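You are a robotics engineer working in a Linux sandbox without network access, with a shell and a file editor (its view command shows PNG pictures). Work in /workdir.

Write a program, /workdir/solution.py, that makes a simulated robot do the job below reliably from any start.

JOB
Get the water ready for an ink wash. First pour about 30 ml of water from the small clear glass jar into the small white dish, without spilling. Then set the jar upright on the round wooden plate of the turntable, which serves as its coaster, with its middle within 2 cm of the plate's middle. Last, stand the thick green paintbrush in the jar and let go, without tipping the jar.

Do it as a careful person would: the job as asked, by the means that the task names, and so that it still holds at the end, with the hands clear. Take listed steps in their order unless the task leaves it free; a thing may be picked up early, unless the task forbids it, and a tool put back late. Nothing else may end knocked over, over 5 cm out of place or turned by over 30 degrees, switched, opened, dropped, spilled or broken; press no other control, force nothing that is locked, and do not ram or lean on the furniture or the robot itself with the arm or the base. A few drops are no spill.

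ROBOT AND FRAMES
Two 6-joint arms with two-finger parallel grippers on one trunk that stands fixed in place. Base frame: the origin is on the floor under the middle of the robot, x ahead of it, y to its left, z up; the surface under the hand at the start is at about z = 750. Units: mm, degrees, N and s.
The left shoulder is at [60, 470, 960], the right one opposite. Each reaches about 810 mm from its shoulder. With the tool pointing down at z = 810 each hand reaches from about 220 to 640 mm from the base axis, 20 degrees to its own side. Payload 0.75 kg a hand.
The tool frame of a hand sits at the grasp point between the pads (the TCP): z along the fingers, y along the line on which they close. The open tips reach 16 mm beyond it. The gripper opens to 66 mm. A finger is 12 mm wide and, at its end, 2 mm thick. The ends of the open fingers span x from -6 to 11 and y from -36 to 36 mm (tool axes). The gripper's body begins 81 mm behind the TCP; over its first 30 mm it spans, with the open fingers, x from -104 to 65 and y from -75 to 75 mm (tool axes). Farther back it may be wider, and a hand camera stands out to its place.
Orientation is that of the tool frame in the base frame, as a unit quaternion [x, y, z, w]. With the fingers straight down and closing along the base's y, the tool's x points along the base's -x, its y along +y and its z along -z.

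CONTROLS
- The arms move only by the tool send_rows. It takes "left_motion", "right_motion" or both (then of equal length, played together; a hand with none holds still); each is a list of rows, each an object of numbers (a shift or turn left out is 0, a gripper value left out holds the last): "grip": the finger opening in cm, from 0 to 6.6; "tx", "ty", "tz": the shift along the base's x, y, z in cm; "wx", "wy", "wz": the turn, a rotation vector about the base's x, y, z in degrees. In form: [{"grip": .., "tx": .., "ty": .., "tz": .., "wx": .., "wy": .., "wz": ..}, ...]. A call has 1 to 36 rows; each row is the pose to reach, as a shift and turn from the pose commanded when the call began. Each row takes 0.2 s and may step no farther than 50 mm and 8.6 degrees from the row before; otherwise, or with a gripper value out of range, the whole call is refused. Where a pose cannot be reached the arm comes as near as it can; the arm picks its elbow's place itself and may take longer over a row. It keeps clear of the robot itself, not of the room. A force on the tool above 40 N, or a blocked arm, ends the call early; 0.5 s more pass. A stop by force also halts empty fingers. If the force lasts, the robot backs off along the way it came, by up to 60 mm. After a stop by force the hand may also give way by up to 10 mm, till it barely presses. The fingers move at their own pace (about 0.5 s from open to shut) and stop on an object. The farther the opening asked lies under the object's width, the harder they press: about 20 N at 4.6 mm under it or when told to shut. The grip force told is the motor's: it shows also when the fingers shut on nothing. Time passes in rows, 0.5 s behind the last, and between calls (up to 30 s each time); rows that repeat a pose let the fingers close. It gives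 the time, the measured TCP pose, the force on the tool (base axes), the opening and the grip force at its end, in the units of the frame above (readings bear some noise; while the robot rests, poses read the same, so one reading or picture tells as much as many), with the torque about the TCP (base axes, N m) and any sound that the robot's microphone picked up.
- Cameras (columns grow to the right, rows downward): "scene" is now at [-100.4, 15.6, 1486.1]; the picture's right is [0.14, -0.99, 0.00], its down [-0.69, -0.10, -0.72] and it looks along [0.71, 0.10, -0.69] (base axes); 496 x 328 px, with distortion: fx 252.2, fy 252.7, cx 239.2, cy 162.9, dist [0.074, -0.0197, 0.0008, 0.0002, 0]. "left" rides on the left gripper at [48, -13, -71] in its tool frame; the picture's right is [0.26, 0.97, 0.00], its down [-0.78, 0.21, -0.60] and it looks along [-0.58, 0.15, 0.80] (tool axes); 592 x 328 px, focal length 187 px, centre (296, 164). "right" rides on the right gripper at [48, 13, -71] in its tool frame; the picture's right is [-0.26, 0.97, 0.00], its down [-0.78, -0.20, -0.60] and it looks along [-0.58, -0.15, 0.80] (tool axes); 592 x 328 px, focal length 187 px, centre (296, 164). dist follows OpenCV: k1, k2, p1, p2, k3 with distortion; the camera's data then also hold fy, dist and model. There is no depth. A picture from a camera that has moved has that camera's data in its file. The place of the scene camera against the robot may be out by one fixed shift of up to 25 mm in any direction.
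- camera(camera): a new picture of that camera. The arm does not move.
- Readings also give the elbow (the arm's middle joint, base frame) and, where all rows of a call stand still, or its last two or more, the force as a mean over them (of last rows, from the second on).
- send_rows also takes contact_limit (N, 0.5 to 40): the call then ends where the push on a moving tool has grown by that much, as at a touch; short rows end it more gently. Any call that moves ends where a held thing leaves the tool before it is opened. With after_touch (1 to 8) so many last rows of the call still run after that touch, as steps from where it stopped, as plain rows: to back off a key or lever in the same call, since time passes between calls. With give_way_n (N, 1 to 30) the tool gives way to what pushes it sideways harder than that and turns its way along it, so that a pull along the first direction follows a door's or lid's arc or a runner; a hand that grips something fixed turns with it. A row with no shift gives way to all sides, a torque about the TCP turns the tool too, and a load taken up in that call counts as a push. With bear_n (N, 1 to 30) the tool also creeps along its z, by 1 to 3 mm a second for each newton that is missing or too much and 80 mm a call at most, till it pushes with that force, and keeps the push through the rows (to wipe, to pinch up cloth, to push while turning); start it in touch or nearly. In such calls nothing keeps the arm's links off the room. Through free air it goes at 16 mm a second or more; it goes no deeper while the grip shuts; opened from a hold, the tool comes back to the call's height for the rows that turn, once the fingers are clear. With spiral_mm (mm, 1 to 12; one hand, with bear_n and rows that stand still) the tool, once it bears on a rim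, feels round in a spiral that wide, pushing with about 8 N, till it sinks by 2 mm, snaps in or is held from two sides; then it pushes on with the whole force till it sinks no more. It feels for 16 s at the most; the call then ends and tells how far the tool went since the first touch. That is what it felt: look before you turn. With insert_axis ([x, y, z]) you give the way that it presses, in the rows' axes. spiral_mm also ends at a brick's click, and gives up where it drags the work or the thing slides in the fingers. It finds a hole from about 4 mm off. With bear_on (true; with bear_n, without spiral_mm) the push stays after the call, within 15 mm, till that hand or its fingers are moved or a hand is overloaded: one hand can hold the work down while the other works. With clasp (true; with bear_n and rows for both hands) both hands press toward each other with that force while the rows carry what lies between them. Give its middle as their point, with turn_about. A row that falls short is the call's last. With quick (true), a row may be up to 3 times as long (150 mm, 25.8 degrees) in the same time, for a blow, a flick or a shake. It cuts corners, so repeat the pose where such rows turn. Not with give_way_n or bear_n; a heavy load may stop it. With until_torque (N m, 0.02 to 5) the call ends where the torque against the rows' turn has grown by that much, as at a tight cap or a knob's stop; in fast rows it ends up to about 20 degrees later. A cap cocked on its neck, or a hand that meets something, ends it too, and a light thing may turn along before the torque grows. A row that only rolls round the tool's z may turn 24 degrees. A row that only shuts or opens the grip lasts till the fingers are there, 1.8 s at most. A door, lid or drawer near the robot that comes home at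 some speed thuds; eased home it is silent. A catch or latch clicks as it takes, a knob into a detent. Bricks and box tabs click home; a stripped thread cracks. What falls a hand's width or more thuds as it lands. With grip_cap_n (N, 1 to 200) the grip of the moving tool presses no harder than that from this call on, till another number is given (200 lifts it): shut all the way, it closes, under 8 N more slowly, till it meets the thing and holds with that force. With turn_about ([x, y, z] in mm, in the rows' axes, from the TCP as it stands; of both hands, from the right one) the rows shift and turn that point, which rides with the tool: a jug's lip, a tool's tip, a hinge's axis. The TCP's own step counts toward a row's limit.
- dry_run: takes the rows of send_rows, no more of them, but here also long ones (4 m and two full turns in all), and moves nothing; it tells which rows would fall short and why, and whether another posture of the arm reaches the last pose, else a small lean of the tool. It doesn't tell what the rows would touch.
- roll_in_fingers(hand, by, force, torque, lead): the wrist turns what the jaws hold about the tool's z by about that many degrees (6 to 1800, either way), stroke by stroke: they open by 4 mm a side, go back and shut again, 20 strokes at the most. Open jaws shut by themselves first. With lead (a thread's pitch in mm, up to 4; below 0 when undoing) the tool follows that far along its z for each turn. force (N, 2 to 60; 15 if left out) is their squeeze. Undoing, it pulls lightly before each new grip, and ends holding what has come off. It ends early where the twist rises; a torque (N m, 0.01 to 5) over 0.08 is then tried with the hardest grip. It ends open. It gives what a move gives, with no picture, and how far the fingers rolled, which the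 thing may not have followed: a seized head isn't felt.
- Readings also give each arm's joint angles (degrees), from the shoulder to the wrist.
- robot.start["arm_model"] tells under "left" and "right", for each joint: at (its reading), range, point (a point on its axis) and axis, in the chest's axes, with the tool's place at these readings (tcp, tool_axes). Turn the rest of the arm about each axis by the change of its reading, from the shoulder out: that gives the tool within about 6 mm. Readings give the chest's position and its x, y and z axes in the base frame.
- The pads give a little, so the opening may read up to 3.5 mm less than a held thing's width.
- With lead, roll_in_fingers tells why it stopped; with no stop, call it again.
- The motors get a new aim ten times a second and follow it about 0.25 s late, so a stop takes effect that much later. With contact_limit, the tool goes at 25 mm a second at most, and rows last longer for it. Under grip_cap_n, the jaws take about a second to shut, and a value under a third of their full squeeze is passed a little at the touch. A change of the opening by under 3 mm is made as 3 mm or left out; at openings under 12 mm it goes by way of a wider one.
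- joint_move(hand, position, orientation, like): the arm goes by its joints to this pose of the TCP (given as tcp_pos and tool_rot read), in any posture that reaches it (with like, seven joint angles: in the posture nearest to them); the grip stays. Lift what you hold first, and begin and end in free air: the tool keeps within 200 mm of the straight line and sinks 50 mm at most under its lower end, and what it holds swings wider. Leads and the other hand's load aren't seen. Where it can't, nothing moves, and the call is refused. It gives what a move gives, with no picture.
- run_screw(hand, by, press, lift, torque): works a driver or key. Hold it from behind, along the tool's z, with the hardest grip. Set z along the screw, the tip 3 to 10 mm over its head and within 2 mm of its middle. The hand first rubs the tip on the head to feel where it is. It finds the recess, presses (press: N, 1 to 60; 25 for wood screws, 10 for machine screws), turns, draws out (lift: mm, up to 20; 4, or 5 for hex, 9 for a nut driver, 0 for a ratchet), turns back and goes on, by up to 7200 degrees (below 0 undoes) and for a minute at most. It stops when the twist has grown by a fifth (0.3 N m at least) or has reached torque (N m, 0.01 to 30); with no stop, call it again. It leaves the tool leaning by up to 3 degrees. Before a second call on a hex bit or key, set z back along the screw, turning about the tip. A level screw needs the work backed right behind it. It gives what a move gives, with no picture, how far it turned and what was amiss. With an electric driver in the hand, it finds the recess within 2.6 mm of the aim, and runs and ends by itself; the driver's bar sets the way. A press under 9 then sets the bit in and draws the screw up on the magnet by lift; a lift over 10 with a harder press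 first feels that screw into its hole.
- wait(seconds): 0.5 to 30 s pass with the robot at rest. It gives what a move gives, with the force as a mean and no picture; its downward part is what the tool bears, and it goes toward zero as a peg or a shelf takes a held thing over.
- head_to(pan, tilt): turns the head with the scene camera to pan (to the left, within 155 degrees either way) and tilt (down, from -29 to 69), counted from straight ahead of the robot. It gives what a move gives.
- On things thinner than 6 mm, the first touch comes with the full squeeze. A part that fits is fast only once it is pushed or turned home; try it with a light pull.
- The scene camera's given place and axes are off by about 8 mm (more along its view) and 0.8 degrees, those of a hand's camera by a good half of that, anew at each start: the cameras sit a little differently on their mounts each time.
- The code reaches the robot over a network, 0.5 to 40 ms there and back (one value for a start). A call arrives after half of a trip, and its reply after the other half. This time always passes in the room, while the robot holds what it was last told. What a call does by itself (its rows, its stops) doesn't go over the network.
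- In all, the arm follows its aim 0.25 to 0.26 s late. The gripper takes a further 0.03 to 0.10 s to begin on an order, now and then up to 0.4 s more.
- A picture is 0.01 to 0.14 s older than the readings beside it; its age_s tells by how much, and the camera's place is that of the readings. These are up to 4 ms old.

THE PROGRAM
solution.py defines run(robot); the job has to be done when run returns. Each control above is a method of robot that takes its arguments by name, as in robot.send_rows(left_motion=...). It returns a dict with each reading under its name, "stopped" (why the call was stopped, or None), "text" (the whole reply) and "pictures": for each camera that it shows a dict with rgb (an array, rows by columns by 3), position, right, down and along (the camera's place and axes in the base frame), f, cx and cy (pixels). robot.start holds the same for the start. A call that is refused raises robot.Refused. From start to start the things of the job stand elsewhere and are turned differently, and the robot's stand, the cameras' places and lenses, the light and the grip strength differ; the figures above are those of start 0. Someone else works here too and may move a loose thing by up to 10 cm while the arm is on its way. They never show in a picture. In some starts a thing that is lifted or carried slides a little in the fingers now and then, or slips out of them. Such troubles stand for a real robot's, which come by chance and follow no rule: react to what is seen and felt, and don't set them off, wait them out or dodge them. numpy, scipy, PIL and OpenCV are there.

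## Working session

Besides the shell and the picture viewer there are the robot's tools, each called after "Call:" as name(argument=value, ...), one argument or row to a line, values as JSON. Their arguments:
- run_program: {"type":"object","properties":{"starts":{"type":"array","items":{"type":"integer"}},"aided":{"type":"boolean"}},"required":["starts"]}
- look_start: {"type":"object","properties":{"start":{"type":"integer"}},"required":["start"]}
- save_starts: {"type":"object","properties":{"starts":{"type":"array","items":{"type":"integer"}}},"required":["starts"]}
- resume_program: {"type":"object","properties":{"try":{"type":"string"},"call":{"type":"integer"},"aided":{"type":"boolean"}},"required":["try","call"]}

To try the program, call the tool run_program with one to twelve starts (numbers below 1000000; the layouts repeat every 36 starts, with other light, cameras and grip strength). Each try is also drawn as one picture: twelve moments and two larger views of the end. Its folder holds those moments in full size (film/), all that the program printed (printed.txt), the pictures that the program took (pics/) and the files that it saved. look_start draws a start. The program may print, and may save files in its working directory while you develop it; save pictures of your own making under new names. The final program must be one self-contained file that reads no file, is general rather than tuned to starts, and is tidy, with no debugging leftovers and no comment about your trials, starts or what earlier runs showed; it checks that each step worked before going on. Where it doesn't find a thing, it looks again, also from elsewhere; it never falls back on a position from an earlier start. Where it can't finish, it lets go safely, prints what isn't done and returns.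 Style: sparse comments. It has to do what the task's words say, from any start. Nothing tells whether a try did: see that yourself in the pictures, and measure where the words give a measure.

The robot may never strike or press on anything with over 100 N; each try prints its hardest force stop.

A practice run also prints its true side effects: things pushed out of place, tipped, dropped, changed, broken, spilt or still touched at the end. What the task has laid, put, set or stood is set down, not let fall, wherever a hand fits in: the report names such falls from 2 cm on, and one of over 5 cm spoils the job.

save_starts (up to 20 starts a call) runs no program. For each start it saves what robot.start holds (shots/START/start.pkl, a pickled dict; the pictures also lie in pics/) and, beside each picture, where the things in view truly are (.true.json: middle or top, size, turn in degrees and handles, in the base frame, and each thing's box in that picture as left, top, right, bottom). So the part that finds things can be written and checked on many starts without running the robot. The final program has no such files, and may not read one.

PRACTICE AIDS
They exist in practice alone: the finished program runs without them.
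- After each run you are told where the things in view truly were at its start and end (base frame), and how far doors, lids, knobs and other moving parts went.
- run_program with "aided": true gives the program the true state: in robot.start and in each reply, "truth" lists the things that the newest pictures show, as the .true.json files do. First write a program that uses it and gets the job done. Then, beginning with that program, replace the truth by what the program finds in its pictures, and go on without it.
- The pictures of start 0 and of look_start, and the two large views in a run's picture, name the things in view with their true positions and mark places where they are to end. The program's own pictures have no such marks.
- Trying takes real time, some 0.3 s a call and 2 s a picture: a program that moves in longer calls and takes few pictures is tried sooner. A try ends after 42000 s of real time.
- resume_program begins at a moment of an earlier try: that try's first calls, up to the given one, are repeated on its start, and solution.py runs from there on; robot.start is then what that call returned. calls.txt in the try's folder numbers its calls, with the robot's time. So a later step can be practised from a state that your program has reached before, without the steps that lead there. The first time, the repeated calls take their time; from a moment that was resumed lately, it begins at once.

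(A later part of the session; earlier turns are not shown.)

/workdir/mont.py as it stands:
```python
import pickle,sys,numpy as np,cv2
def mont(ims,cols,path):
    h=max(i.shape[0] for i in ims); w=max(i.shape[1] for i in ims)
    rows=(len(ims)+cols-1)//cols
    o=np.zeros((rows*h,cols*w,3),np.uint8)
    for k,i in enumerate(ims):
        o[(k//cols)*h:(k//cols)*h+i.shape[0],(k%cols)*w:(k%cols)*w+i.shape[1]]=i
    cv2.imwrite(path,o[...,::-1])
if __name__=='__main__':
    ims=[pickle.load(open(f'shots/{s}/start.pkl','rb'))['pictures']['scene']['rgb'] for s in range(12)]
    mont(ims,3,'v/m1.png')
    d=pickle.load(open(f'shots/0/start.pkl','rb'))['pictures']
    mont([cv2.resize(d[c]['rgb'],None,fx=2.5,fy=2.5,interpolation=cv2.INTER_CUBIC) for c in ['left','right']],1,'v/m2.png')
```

View /workdir/v/m1.png

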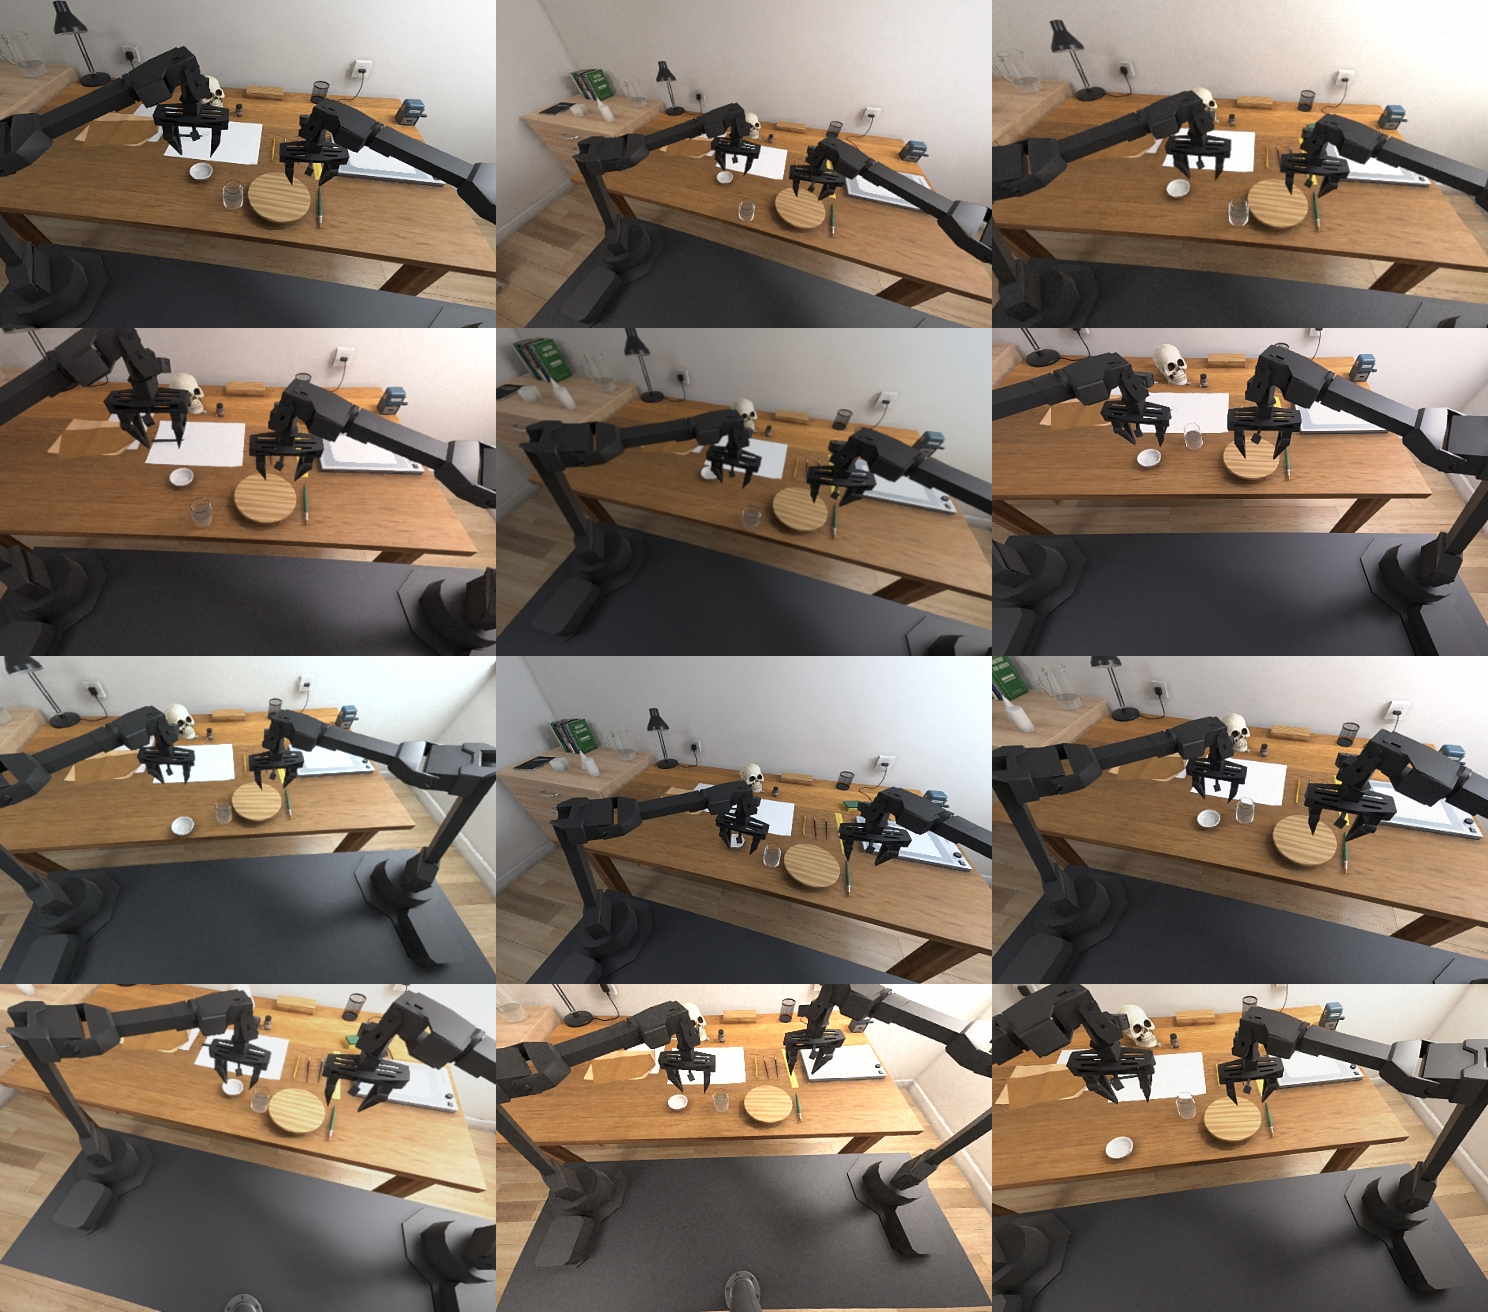

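View /workdir/v/m2.png

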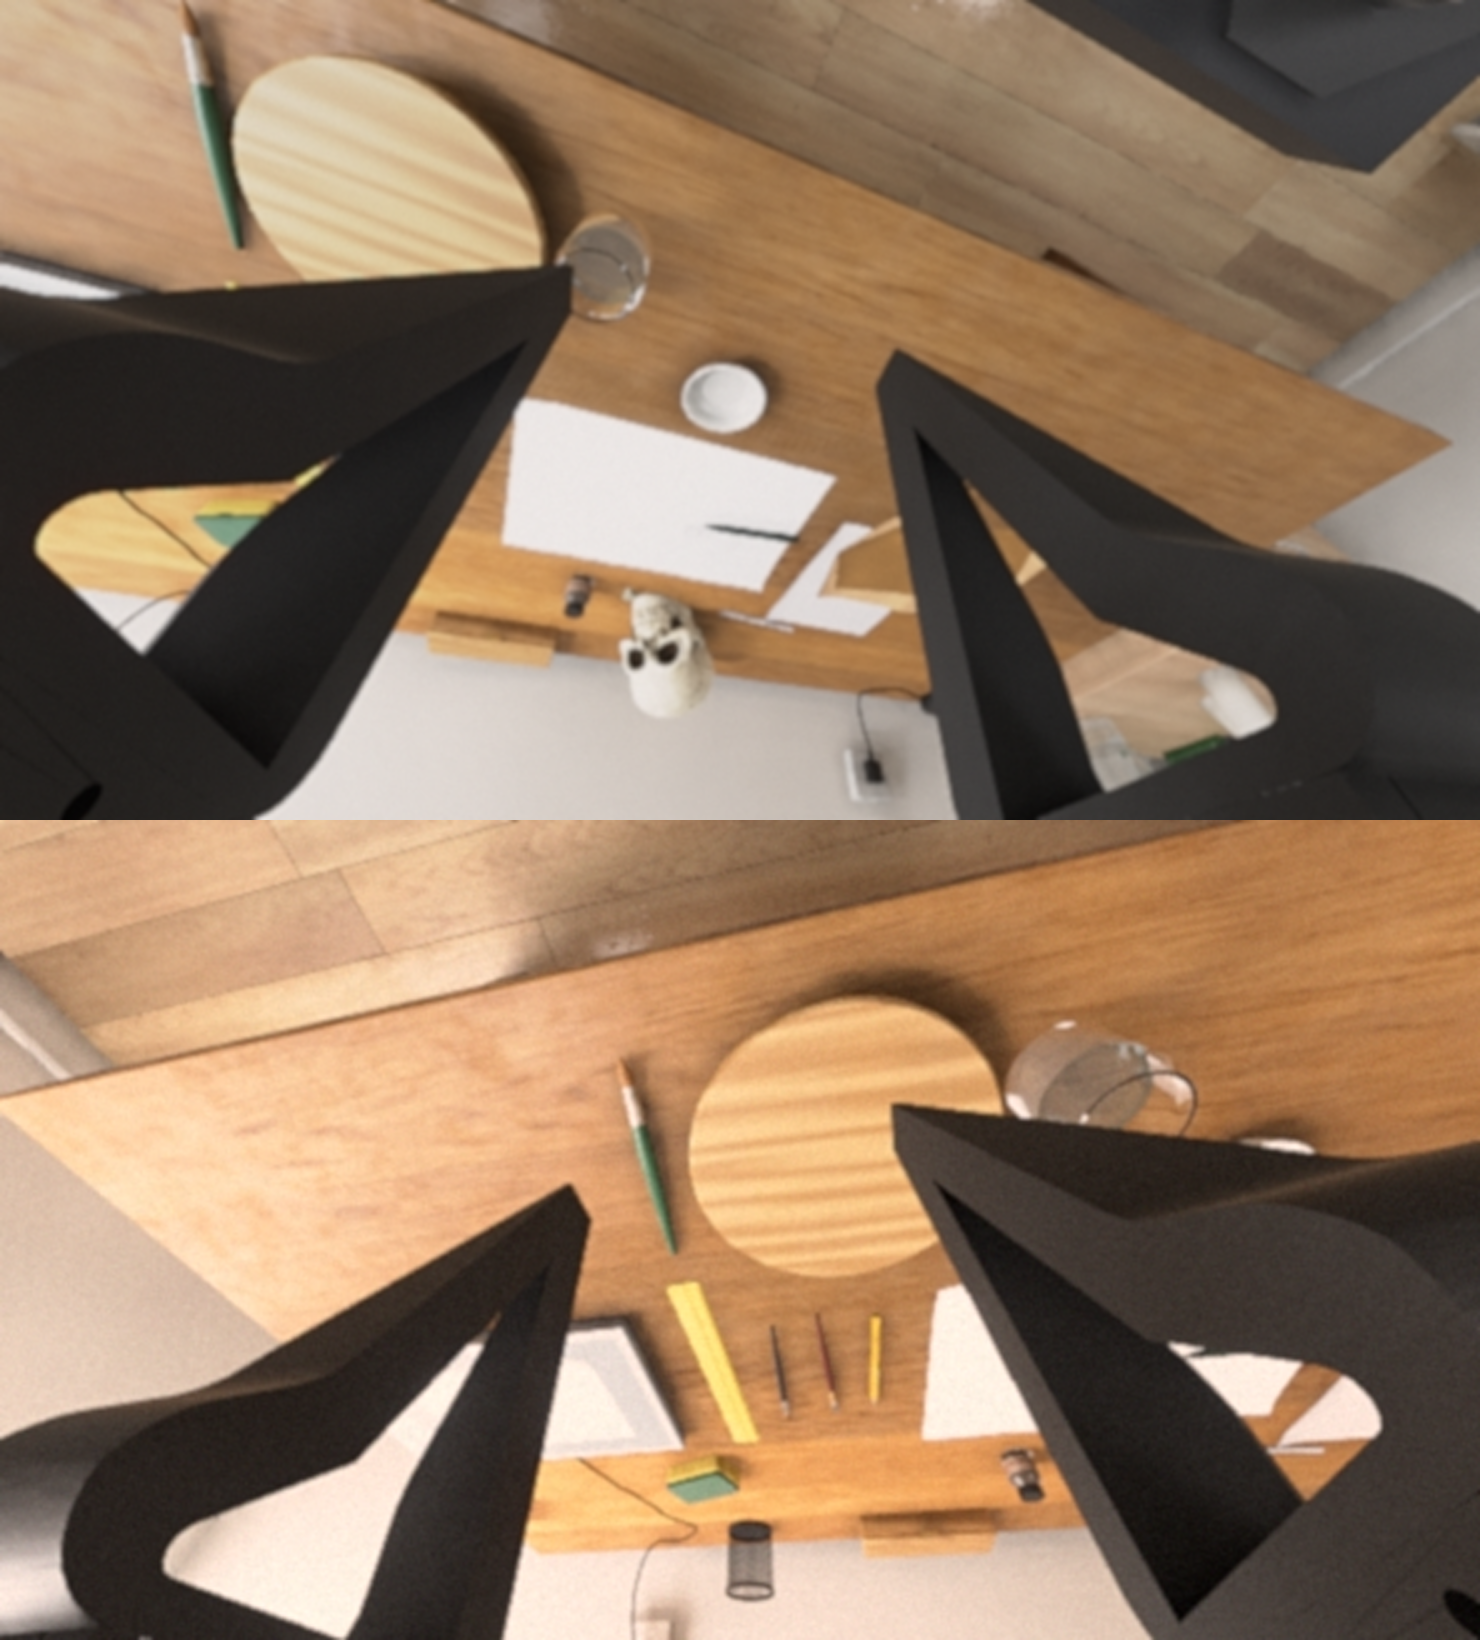

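```bash
cd /workdir; cat > lib.py <<'E'
import numpy as np, pickle
from scipy.spatial.transform import Rotation as Rot
A=lambda *v: np.array(v,float)
def unit(v): v=np.asarray(v,float); return v/np.linalg.norm(v)
def rv(v): return Rot.from_rotvec(np.radians(np.asarray(v,float))).as_matrix()
def frame(z,x):
    z=unit(z); x=np.asarray(x,float); x=unit(x-z*(x@z)); return np.stack([x,np.cross(z,x),z],1)
class Arm:
    def __init__(s,start,h):
        m=start['arm_model'][h]; s.idx=[0,1,3,4,5,6]
        s.at=np.array(m['at'])[s.idx]; s.rng=np.array(m['range'])[s.idx]
        c=np.array(start['chest position'])
        s.pt=np.array(m['point'])[s.idx]+c; s.ax=np.array([unit(a) for a in np.array(m['axis'])[s.idx]])
        s.tcp=np.array(m['tcp'])+c; s.R=np.array(m['tool_axes']).T
    def fk(s,q,full=False):
        R=np.eye(3); t=np.zeros(3); P=[];X=[]
        for p,a,d in zip(s.pt,s.ax,q-s.at):
            P.append(R@p+t); X.append(R@a)
            r=rv(a*d); t=t+R@(p-r@p); R=R@r
        if full: return R@s.tcp+t,R@s.R,np.array(P),np.array(X)
        return R@s.tcp+t,R@s.R
    def ik(s,p,R,q,n=60):
        q=np.array(q,float)
        for _ in range(n):
            a,B,P,X=s.fk(q,True)
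            e=np.r_[p-a,200*Rot.from_matrix(R@B.T).as_rotvec()]
            if np.linalg.norm(e)<.05: break
            J=np.r_[np.cross(X,a-P).T,200*X.T]
            d=np.degrees(J.T@np.linalg.solve(J@J.T+25*np.eye(6),e))
            d*=min(1,15/np.abs(d).max())
            q=np.clip(q+d,s.rng[:,0],s.rng[:,1])
        return q,np.linalg.norm(e)
class Bot:
    def __init__(s,r):
        s.r=r; s.last=r.start; s.log=[]; s.n=0
    def pose(s,h):
        return np.array(s.last[h+'_tcp_pos']),Rot.from_quat(s.last[h+'_tool_rot']).as_matrix()
    def take(s,o,tag=''):
        s.last={**s.last,**o}; s.log.append((tag,o)); return o
    def move(s,h,p=None,R=None,grip=None,v=40,w=7,hold=0,tag='',**k):
        p0,R0=s.pose(h)
        d=np.zeros(3) if p is None else np.asarray(p,float)-p0
        t=np.zeros(3) if R is None else np.degrees(Rot.from_matrix(R@R0.T).as_rotvec())
        n=int(max(1,np.ceil(np.linalg.norm(d)/v),np.ceil(np.linalg.norm(t)/w)))
        n=min(n,36-hold)
        rows=[]
        for i in list(range(1,n+1))+[n]*hold:
            f=i/n
            row=dict(zip(['tx','ty','tz','wx','wy','wz'],map(float,np.r_[d/10*f,t*f])))
            if grip is not None: row['grip']=grip/10
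            rows.append(row)
        o=s.r.send_rows(**{h+'_motion':rows},**k)
        s.take(o,tag)
        print(tag,h,'t',o['time'],o[h+'_tcp_pos'],'err',np.round(s.pose(h)[0]-p0-d,1),'F',o[h+'_contact_force'],'w',o[h+'_gripper_width'],o[h+'_grasp_force'],o[h+'_joint angles'],o['stopped'],list(o.get('pictures',{})))
        return o
    def cam(s,c,tag=''):
        o=s.r.camera(camera=c); s.take(o,tag); return o['pictures'][c]
    def save(s,n='log.pkl'):
        pickle.dump([('start',s.r.start)]+s.log,open(n,'wb'))
def truth(o):
    t=o['truth']
    if isinstance(t,dict): t=t.get('things',t)
    return {x['name']:x for x in t}
E
cat > ex1.py <<'E'
def run(robot):
    b=Bot(robot)
    print(robot.start['truth'])
    jar=A(446,110,794)
    try:
        o=b.move('right',[350,-330,1050],tag='away')
        print(o['text']); print(o.keys())
        d=unit([jar[0]-60,jar[1]-470,0])
        b.move('left',jar+A(0,0,130)-d*30,frame([0,0,-1],-d),tag='above');b.cam('left')
        b.move('left',jar+A(0,0,75)-d*20,tag='above2');b.cam('left')
        b.move('left',jar+A(0,0,40)-d*90,tag='side');b.cam('left');b.cam('scene')
        b.move('left',jar+A(0,0,10)-d*90,frame(A(0,0,-1)+d*.5,-d),tag='side2');b.cam('left')
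        b.move('left',jar+A(0,0,0)-d*80,frame(A(0,0,-1)+d*1.2,-d),tag='side3');b.cam('left');b.cam('scene')
        b.move('right',[350,-100,900],frame([.2,1,-1],[0,-1,-1]),tag='rlook');b.cam('right')
    finally:
        b.save()
E
cat lib.py ex1.py > solution.py
```

```text
(no output)
```

Call:
run_program(
  starts=[0],
  aided=true,
)

```text
start 0: the program ran to its end; ended at 12 s after 15 calls; force stops 0; side effects: none; picture: runs/003_start0/film.png
truly, at the start (base frame, mm): water jar middle [446.0, 110.0, 794.0], turned -104.0 degrees; mixing dish middle [560.0, 257.0, 765.0], turned -76.0 degrees; turntable top [470.0, -50.0, 795.0], turned -90.0 degrees; ink brush middle [470.0, -200.0, 756.0], turned -90.0 degrees; turntable plate middle [470.0, -50.0, 788.0], turned to -0.0 degrees (shut 0.0, open 360.0)
truly, at the end (base frame, mm): water jar middle [446.0, 110.0, 794.0], turned -104.0 degrees; mixing dish middle [560.0, 257.0, 765.0], turned -76.0 degrees; turntable top [470.0, -50.0, 795.0], turned -90.0 degrees; ink brush middle [470.0, -200.0, 756.0], turned -90.0 degrees; turntable plate middle [470.0, -50.0, 788.0], turned to -0.0 degrees (shut 0.0, open 360.0); model turntable middle [470.0, -50.0, 765.0], turned -90.0 degrees; graphite pencil middle [766.0, -23.0, 754.0], turned -2.0 degrees; drawing sheet middle [800.0, 246.0, 750.0], its own corners [[652.0, 451.0, 750.0], [650.0, 40.0, 758.0], [948.0, 40.0, 754.0], [948.0, 460.0, 754.0]], 100% lying open; dip pen middle [765.0, -77.0, 754.0], turned 95.0 degrees
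truly, parts that move: turntable plate turns from 0 (shut) to 360 (open) degrees: -0 at the start, -0 to -0 on the way, -0 at the end
': [744.0, 769.0]}, {'name': 'turntable plate', 'centre': [470.0, -50.0, 788.0], 'handles': [[364.0, -50.0, 788.0]], 'moves': 'turns', 'axis': [0.0, 0.0, 1.0], 'pivot': [470.0, -50.0, 750.0], 'now': -0.0, 'shut_open': [0.0, 360.0]}]
away right t 1.7 [351.7, -326.0, 1050.2] err [1.7 4.  0.2] F [13.0, 7.4, 2.8] w 66.0 0.1 [26.2, -5.8, 0.0, 98.6, 0.1, 88.1, 26.1] None []
time: 1.7
left_tcp_pos: [309.7, 172.3, 1117.1]
left_tool_rot: [0.001, 1.0, 0.004, -0.004]
left_contact_force: [-0.7, 0.3, 0.1]
left_ft_torque: [0.04, -0.05, 0.01]
left_gripper_width: 66.0
left_grasp_force: 0.0
left_joint angles: [50.0, 7.5, 0.0, 69.6, 0.0, 103.6, 49.9]
left_elbow: [123.1, 395.0, 1250.0]
right_tcp_pos: [351.7, -326.0, 1050.2]
right_tool_rot: [-0.001, 1.0, -0.003, -0.006]
right_contact_force: [13.0, 7.4, 2.8]
right_ft_torque: [0.09, -0.41, 0.03]
right_gripper_width: 66.0
right_grasp_force: 0.1
right_joint angles: [26.2, -5.8, 0.0, 98.6, 0.1, 88.1, 26.1]
right_elbow: [86.1, -456.8, 1265.1]
right joints allow a turn about the tool's z of: [150.0, -200.0]
chest position: [-0.0, 0.1, 960.2]
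chest axes: [[1.0, 0.0, 0.0], [0.0, 1.0, 0.0], [0.0, 0.0, 1.0]]
head pan, tilt: [8.3, 43.9]
dict_keys(['stopped', 'text', 'time', 'left_tcp_pos', 'left_tool_rot', 'left_contact_force', 'left_ft_torque', 'left_gripper_width', 'left_grasp_force', 'left_joint angles', 'left_elbow', 'right_tcp_pos', 'right_tool_rot', 'right_contact_force', 'right_ft_torque', 'right_gripper_width', 'right_grasp_force', 'right_joint angles', 'right_elbow', "right joints allow a turn about the tool's z of", 'chest position', 'chest axes', 'head pan, tilt', 'truth', 'pictures'])
above left t 3.6 [418.3, 135.3, 927.4] err [-5.8  4.8  3.4] F [-13.5, 11.8, -1.8] w 66.0 0.1 [42.8, 29.4, 0.0, 73.1, 0.7, 78.1, -0.4] None []
above2 left t 4.6 [431.4, 124.2, 868.3] err [ 0.   0.6 -0.7] F [-9.9, 8.1, 1.1] w 66.0 0.1 [42.7, 36.2, 0.0, 73.0, 0.7, 71.1, -0.7] None []
side left t 5.5 [381.6, 170.0, 820.5] err [  1.4  -1.4 -13.5] F [12.6, -12.3, -5.8] w 66.0 0.1 [42.7, 29.5, 0.0, 95.3, 0.8, 57.0, -0.9] None []
side2 left t 7.0 [379.4, 173.1, 805.1] err [-0.8  1.7  1.1] F [11.3, -7.8, -7.3] w 66.0 0.0 [42.8, 20.6, 0.0, 121.1, 0.9, 11.8, -1.0] None []
side3 left t 8.4 [391.7, 159.6, 809.8] err [ 4.2 -5.  15.8] F [3.0, -3.0, 6.3] w 66.0 0.0 [43.1, 24.7, 0.0, 132.5, -0.1, -29.6, -0.2] None []
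rlook right t 11.8 [347.5, -107.2, 903.4] err [-2.5 -7.2  3.4] F [-9.5, -7.0, 2.9] w 66.0 0.1 [40.1, 11.7, 0.0, 119.9, 71.6, 29.1, -106.1] None []
```

```bash
cd /workdir; ls runs/003_start0 runs/003_start0/*; cat runs/003_start0/calls.txt; cat > show.py <<'E'
import sys,glob,cv2,numpy as np
from mont import mont
# show.py out cols scale files...
out,cols,sc=sys.argv[1],int(sys.argv[2]),float(sys.argv[3])
ims=[]
for f in sys.argv[4:]:
    i=cv2.resize(cv2.imread(f)[...,::-1],None,fx=sc,fy=sc,interpolation=cv2.INTER_CUBIC if sc>1 else cv2.INTER_AREA).copy()
    cv2.putText(i,f.split('/')[-1],(4,14),0,.45,(0,255,255),1); ims.append(i)
mont(ims,cols,out)
E
python3 show.py v/a.png 2 1.5 $(ls runs/003_start0/pics/*.png | grep -v /000)
```

```text
runs/003_start0/calls.txt
runs/003_start0/film.png
runs/003_start0/log.pkl
runs/003_start0/printed.txt
runs/003_start0/solution.py

runs/003_start0:
calls.txt
film
film.png
log.pkl
pics
printed.txt
solution.py

runs/003_start0/film:
00_0s.png
01_0s.png
02_5s.png
03_5s.png
04_5s.png
05_6s.png
06_6s.png
07_8s.png
08_8s.png
09_8s.png
10_12s.png
11_12s.png

runs/003_start0/pics:
000_left.json
000_left.png
000_right.json
000_right.png
000_scene.json
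000_scene.png
003_left.json
003_left.png
005_left.json
005_left.png
008_left.json
008_left.png
009_scene.json
009_scene.png
011_left.json
011_left.png
013_left.json
013_left.png
014_scene.json
014_scene.png
016_right.json
016_right.png
1 1.7 s send_rows
2 3.6 s send_rows
3 3.6 s camera
4 4.6 s send_rows
5 4.6 s camera
6 5.5 s send_rows
7 5.5 s camera
8 5.5 s camera
9 7.0 s send_rows
10 7.0 s camera
11 8.4 s send_rows
12 8.5 s camera
13 8.5 s camera
14 11.8 s send_rows
15 11.8 s camera
```

View /workdir/v/a.png

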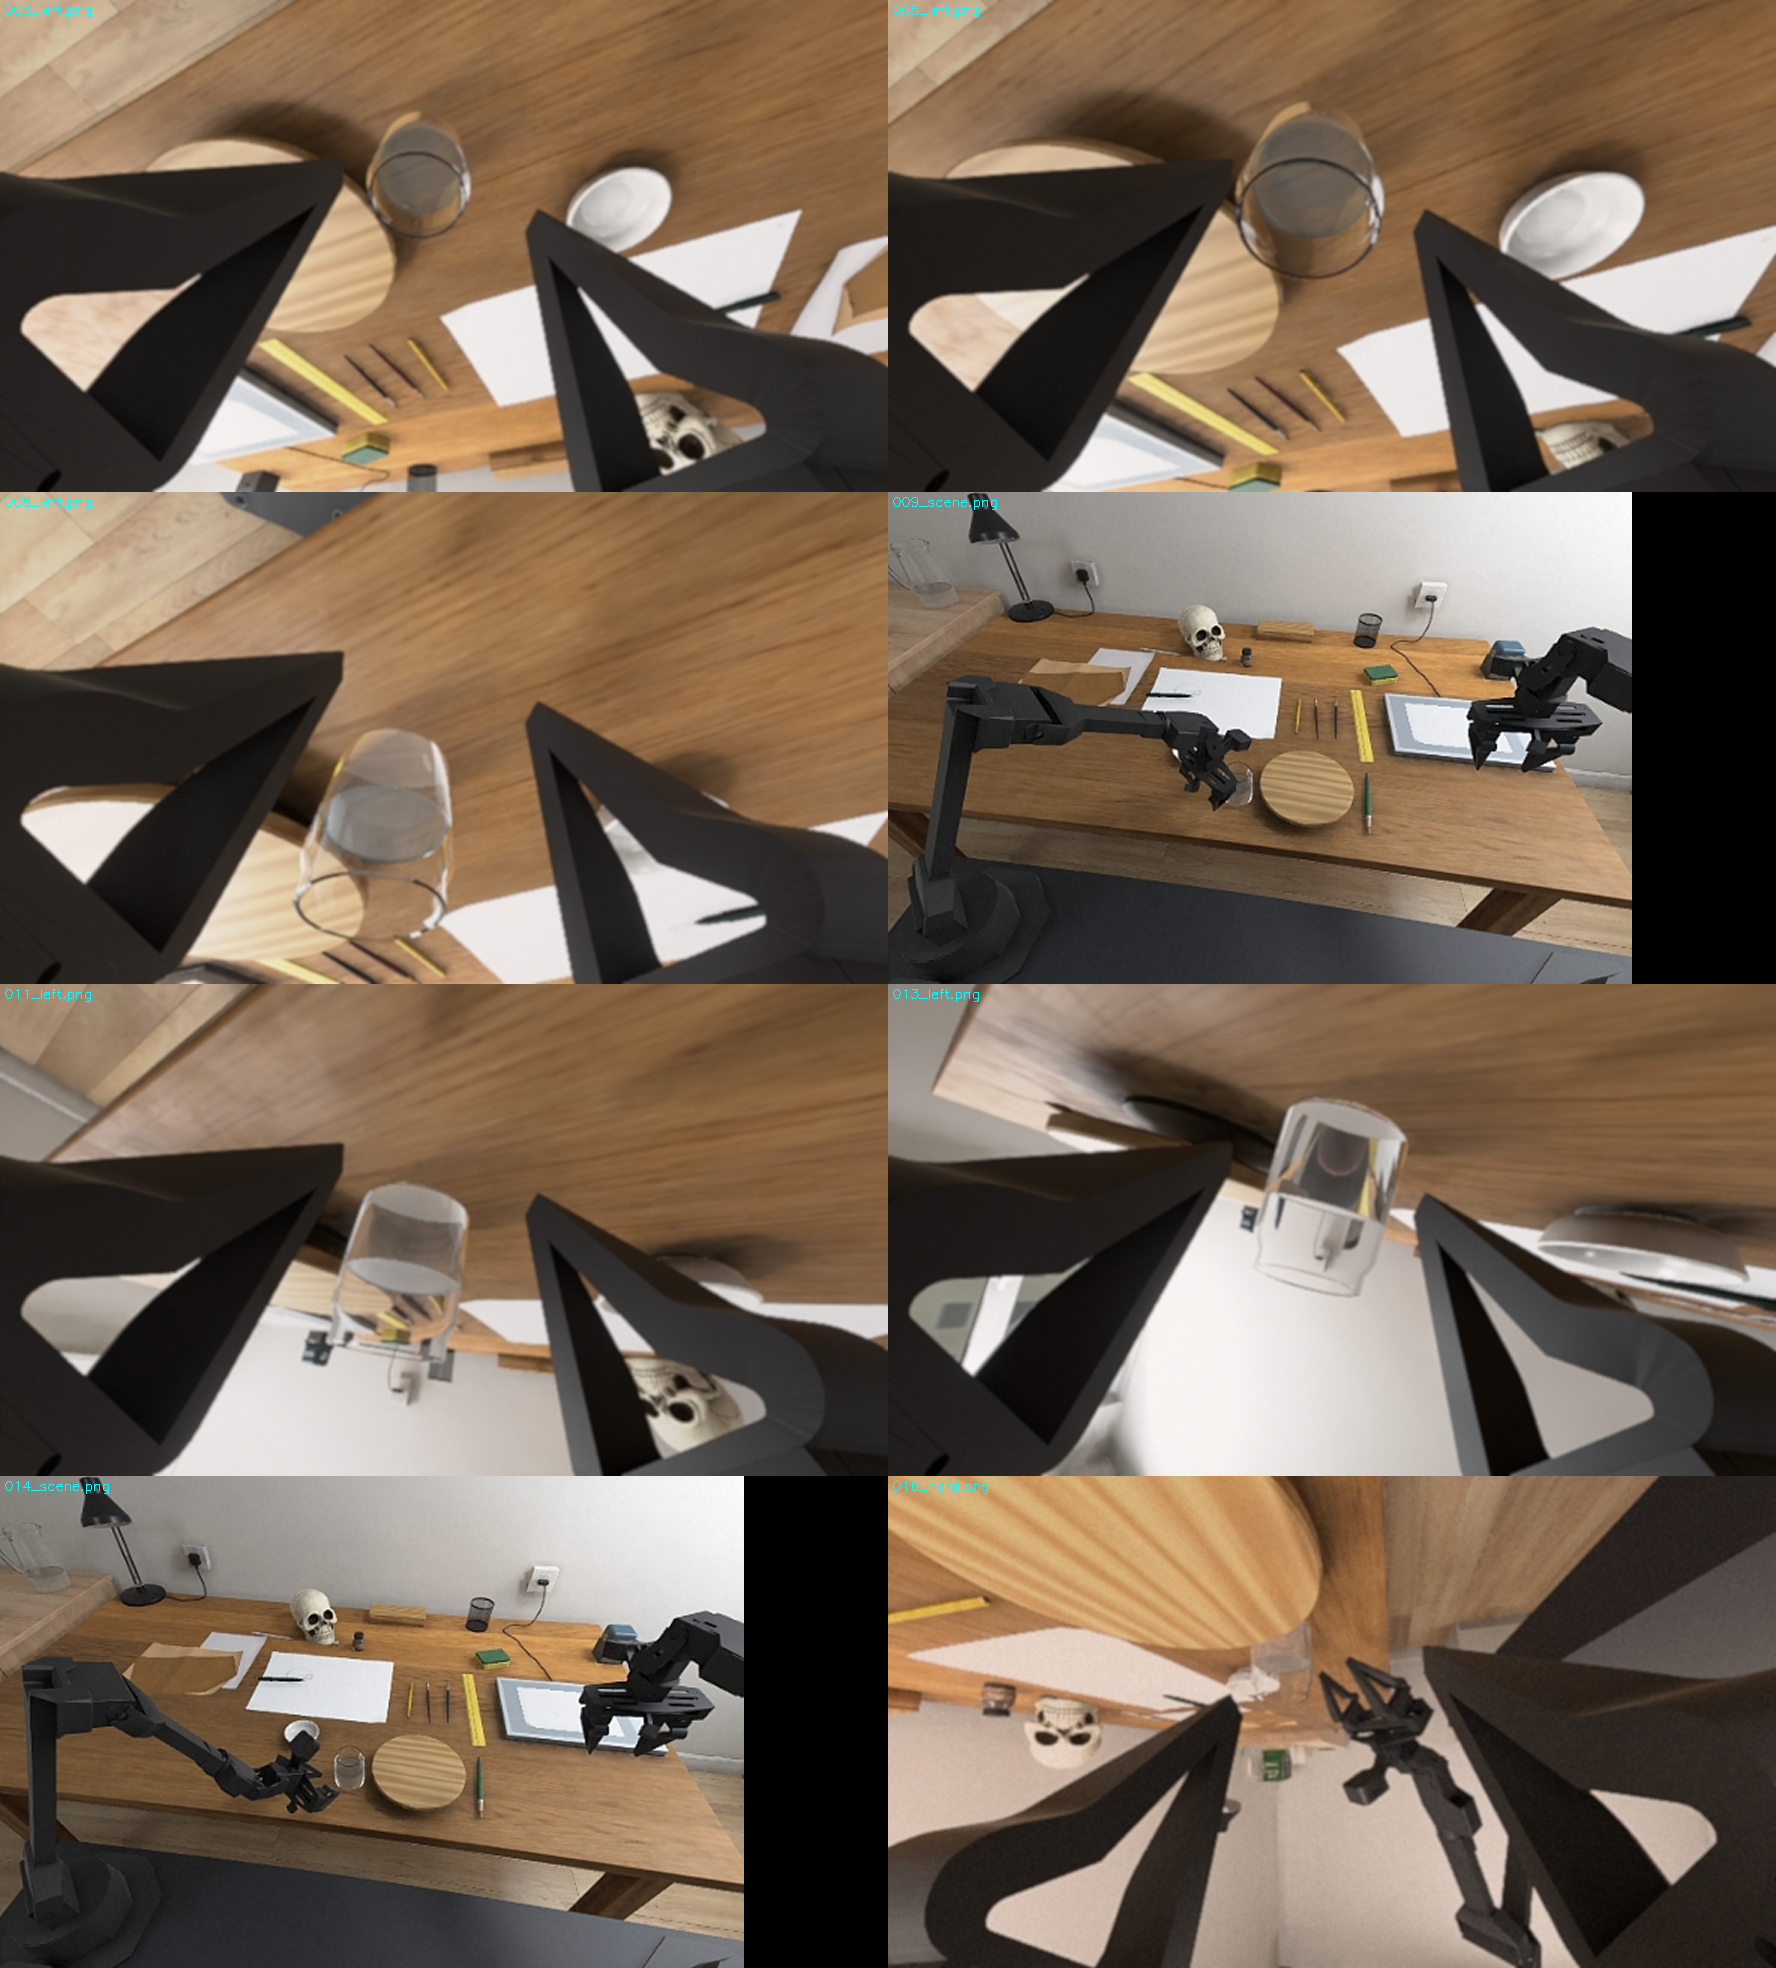

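View /workdir/runs/003_start0/film.png

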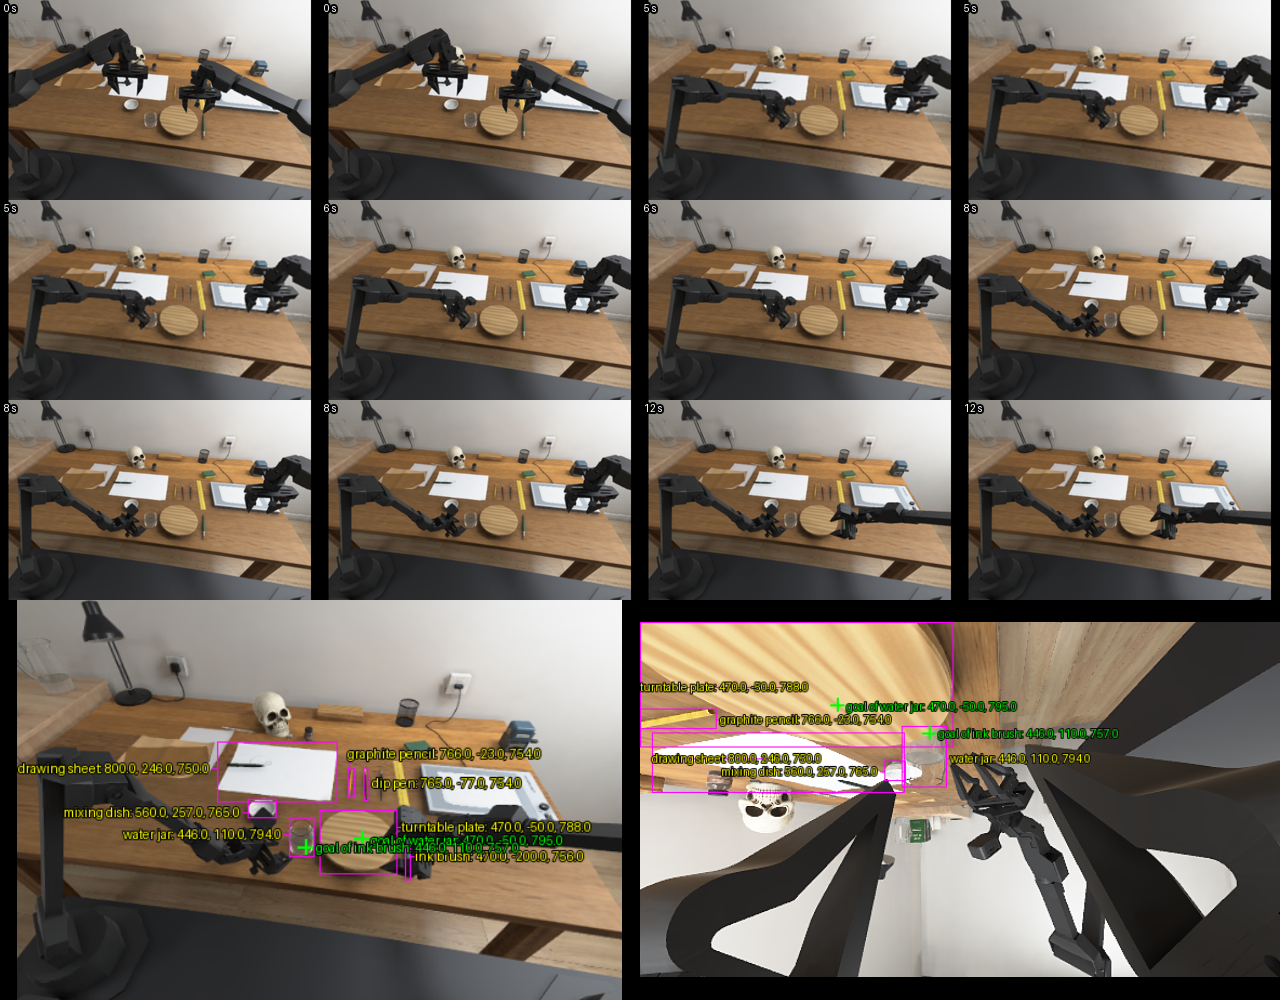

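```bash
cd /workdir; cat > vis.py <<'E'
import numpy as np,cv2,pickle,json
def camR(p): return np.stack([p['right'],p['down'],p['along']],1).astype(float)
def proj(p,X):
    X=(np.asarray(X,float)-p['position'])@camR(p)
    x,y=X[...,0]/X[...,2],X[...,1]/X[...,2]
    if 'dist' in p:
        k1,k2,p1,p2,k3=p['dist']; r=x*x+y*y; g=1+k1*r+k2*r*r+k3*r**3
        x,y=x*g+2*p1*x*y+p2*(r+2*x*x),y*g+p1*(r+2*y*y)+2*p2*x*y
    return np.stack([p['f']*x+p['cx'],p.get('fy',p['f'])*y+p['cy']],-1)
def circ(c,r,n=72):
    a=np.linspace(0,2*np.pi,n,endpoint=False); return np.asarray(c,float)+r*np.stack([np.cos(a),np.sin(a),0*a],1)
def pics(run):
    L=pickle.load(open(f'{run}/log.pkl','rb')); o=[]
    for tag,r in L:
        for c,p in r.get('pictures',{}).items(): o.append((tag,c,p,r))
    return o
def crop(img,u,v,half,sc,rot=False):
    M=np.array([[sc,0,-(u-half)*sc],[0,sc,-(v-half)*sc]],float)
    return cv2.warpAffine(img,M,(int(2*half*sc),int(2*half*sc)),flags=cv2.INTER_CUBIC),M
def draw(img,M,uv,col=(0,255,0),r=1):
    for q in np.asarray(uv).reshape(-1,2):
        w=M@np.r_[q,1]
        if np.all(np.abs(w)<1e4): cv2.circle(img,(int(round(w[0])),int(round(w[1]))),r,col,-1)
E
cat > t1.py <<'E'
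from vis import *
from mont import mont
P=[x for x in pics('runs/003_start0') if x[1]=='left'][1:]
ims=[]
for tag,c,p,r in P[1:]:
    u,v=proj(p,[446,110,794])
    im,M=crop(p['rgb'],u,v,90,5)
    draw(im,M,proj(p,circ([446,110,838],31))); draw(im,M,proj(p,circ([446,110,750],35)),(255,0,0))
    ims.append(im); print(p['position'],u,v)
mont(ims,2,'v/a.png')
E
python3 t1.py
```

```text
[387.9 149.5 939.6] 288.74933173145433 129.04031934224813
[339.1 194.5 893.2] 267.5145481612163 227.53962609020988
[315.5 216.2 847.5] 272.438580478127 193.2843826275008
[320.  210.3 814.9] 286.44694927989724 143.04937428213233
```

View /workdir/v/a.png

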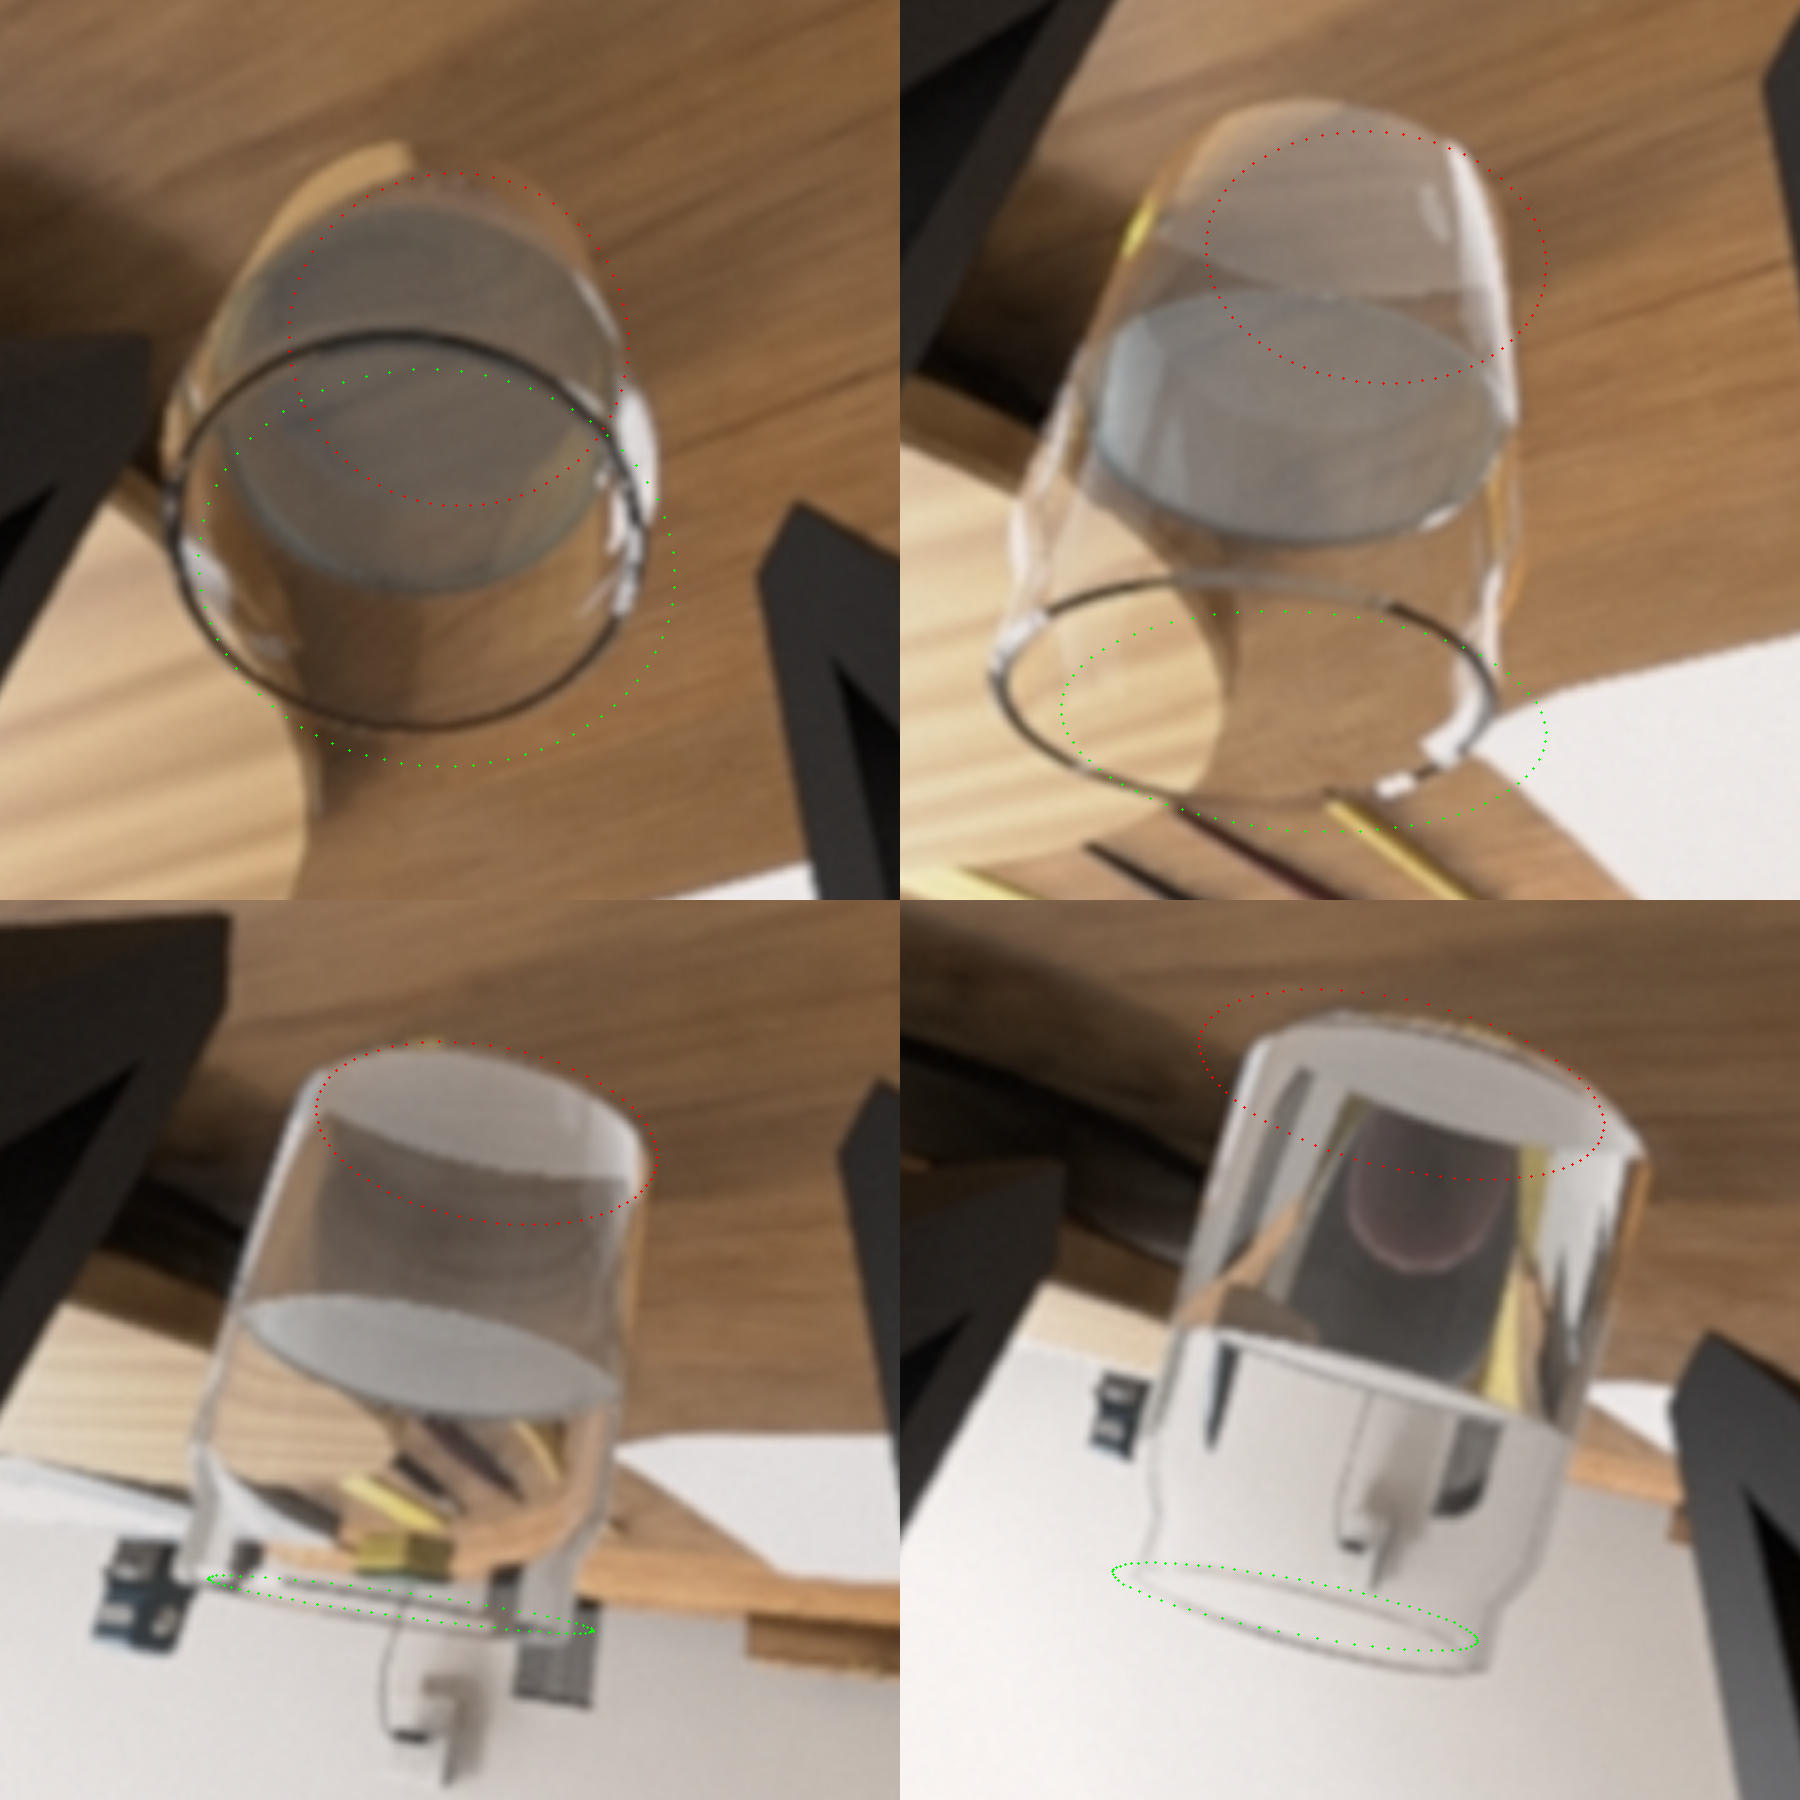

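```bash
cd /workdir; cat > t2.py <<'E'
from vis import *
from mont import mont
from scipy.spatial.transform import Rotation as Rot
ims=[]
for s in range(12):
    d=pickle.load(open(f'shots/{s}/start.pkl','rb'))
    p=d['pictures']['left']
    R=Rot.from_quat(d['left_tool_rot']).as_matrix(); t=np.array(d['left_tcp_pos'])
    print(s,np.round(R.T@(p['position']-t),1),np.round(R.T@p['along'],3),np.round(R.T@p['right'],3))
    im=cv2.resize(p['rgb'][80:200,190:400],None,fx=2.5,fy=2.5,interpolation=cv2.INTER_CUBIC)
    M=np.array([[2.5,0,-190*2.5+.75],[0,2.5,-80*2.5+.75]])
    draw(im,M,proj(p,[t+R@[x,y,16] for x in(-6,6) for y in (-33,33)]),r=2)
    ims.append(im)
mont(ims,3,'v/a.png')
E
python3 t2.py
```

```text
0 [ 48.7 -11.  -71. ] [-0.579  0.156  0.8  ] [ 0.257  0.966 -0.002]
1 [ 49.5 -12.6 -71.1] [-0.575  0.153  0.803] [ 0.256  0.967 -0.001]
2 [ 46.6 -13.5 -71.4] [-0.577  0.154  0.802] [ 0.256  0.967 -0.001]
3 [ 48.7 -11.6 -71. ] [-0.578  0.152  0.802] [0.255 0.967 0.   ]
4 [ 48.6 -13.8 -71. ] [-0.576  0.154  0.802] [ 0.257  0.966 -0.001]
5 [ 48.4 -13.8 -71.5] [-0.576  0.152  0.803] [0.256 0.967 0.   ]
6 [ 47.3 -11.2 -71.2] [-0.576  0.154  0.803] [ 0.256  0.967 -0.001]
7 [ 44.9 -10.7 -67.5] [-0.578  0.155  0.801] [ 0.258  0.966 -0.   ]
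8 [ 47.  -13.1 -71.2] [-0.576  0.154  0.803] [ 0.257  0.966 -0.001]
9 [ 47.9 -11.2 -71.4] [-0.577  0.152  0.803] [0.255 0.967 0.001]
10 [ 47.8 -11.5 -70.9] [-0.577  0.153  0.802] [0.258 0.966 0.001]
11 [ 48.  -14.3 -71.1] [-0.577  0.154  0.802] [ 0.256  0.967 -0.001]
```

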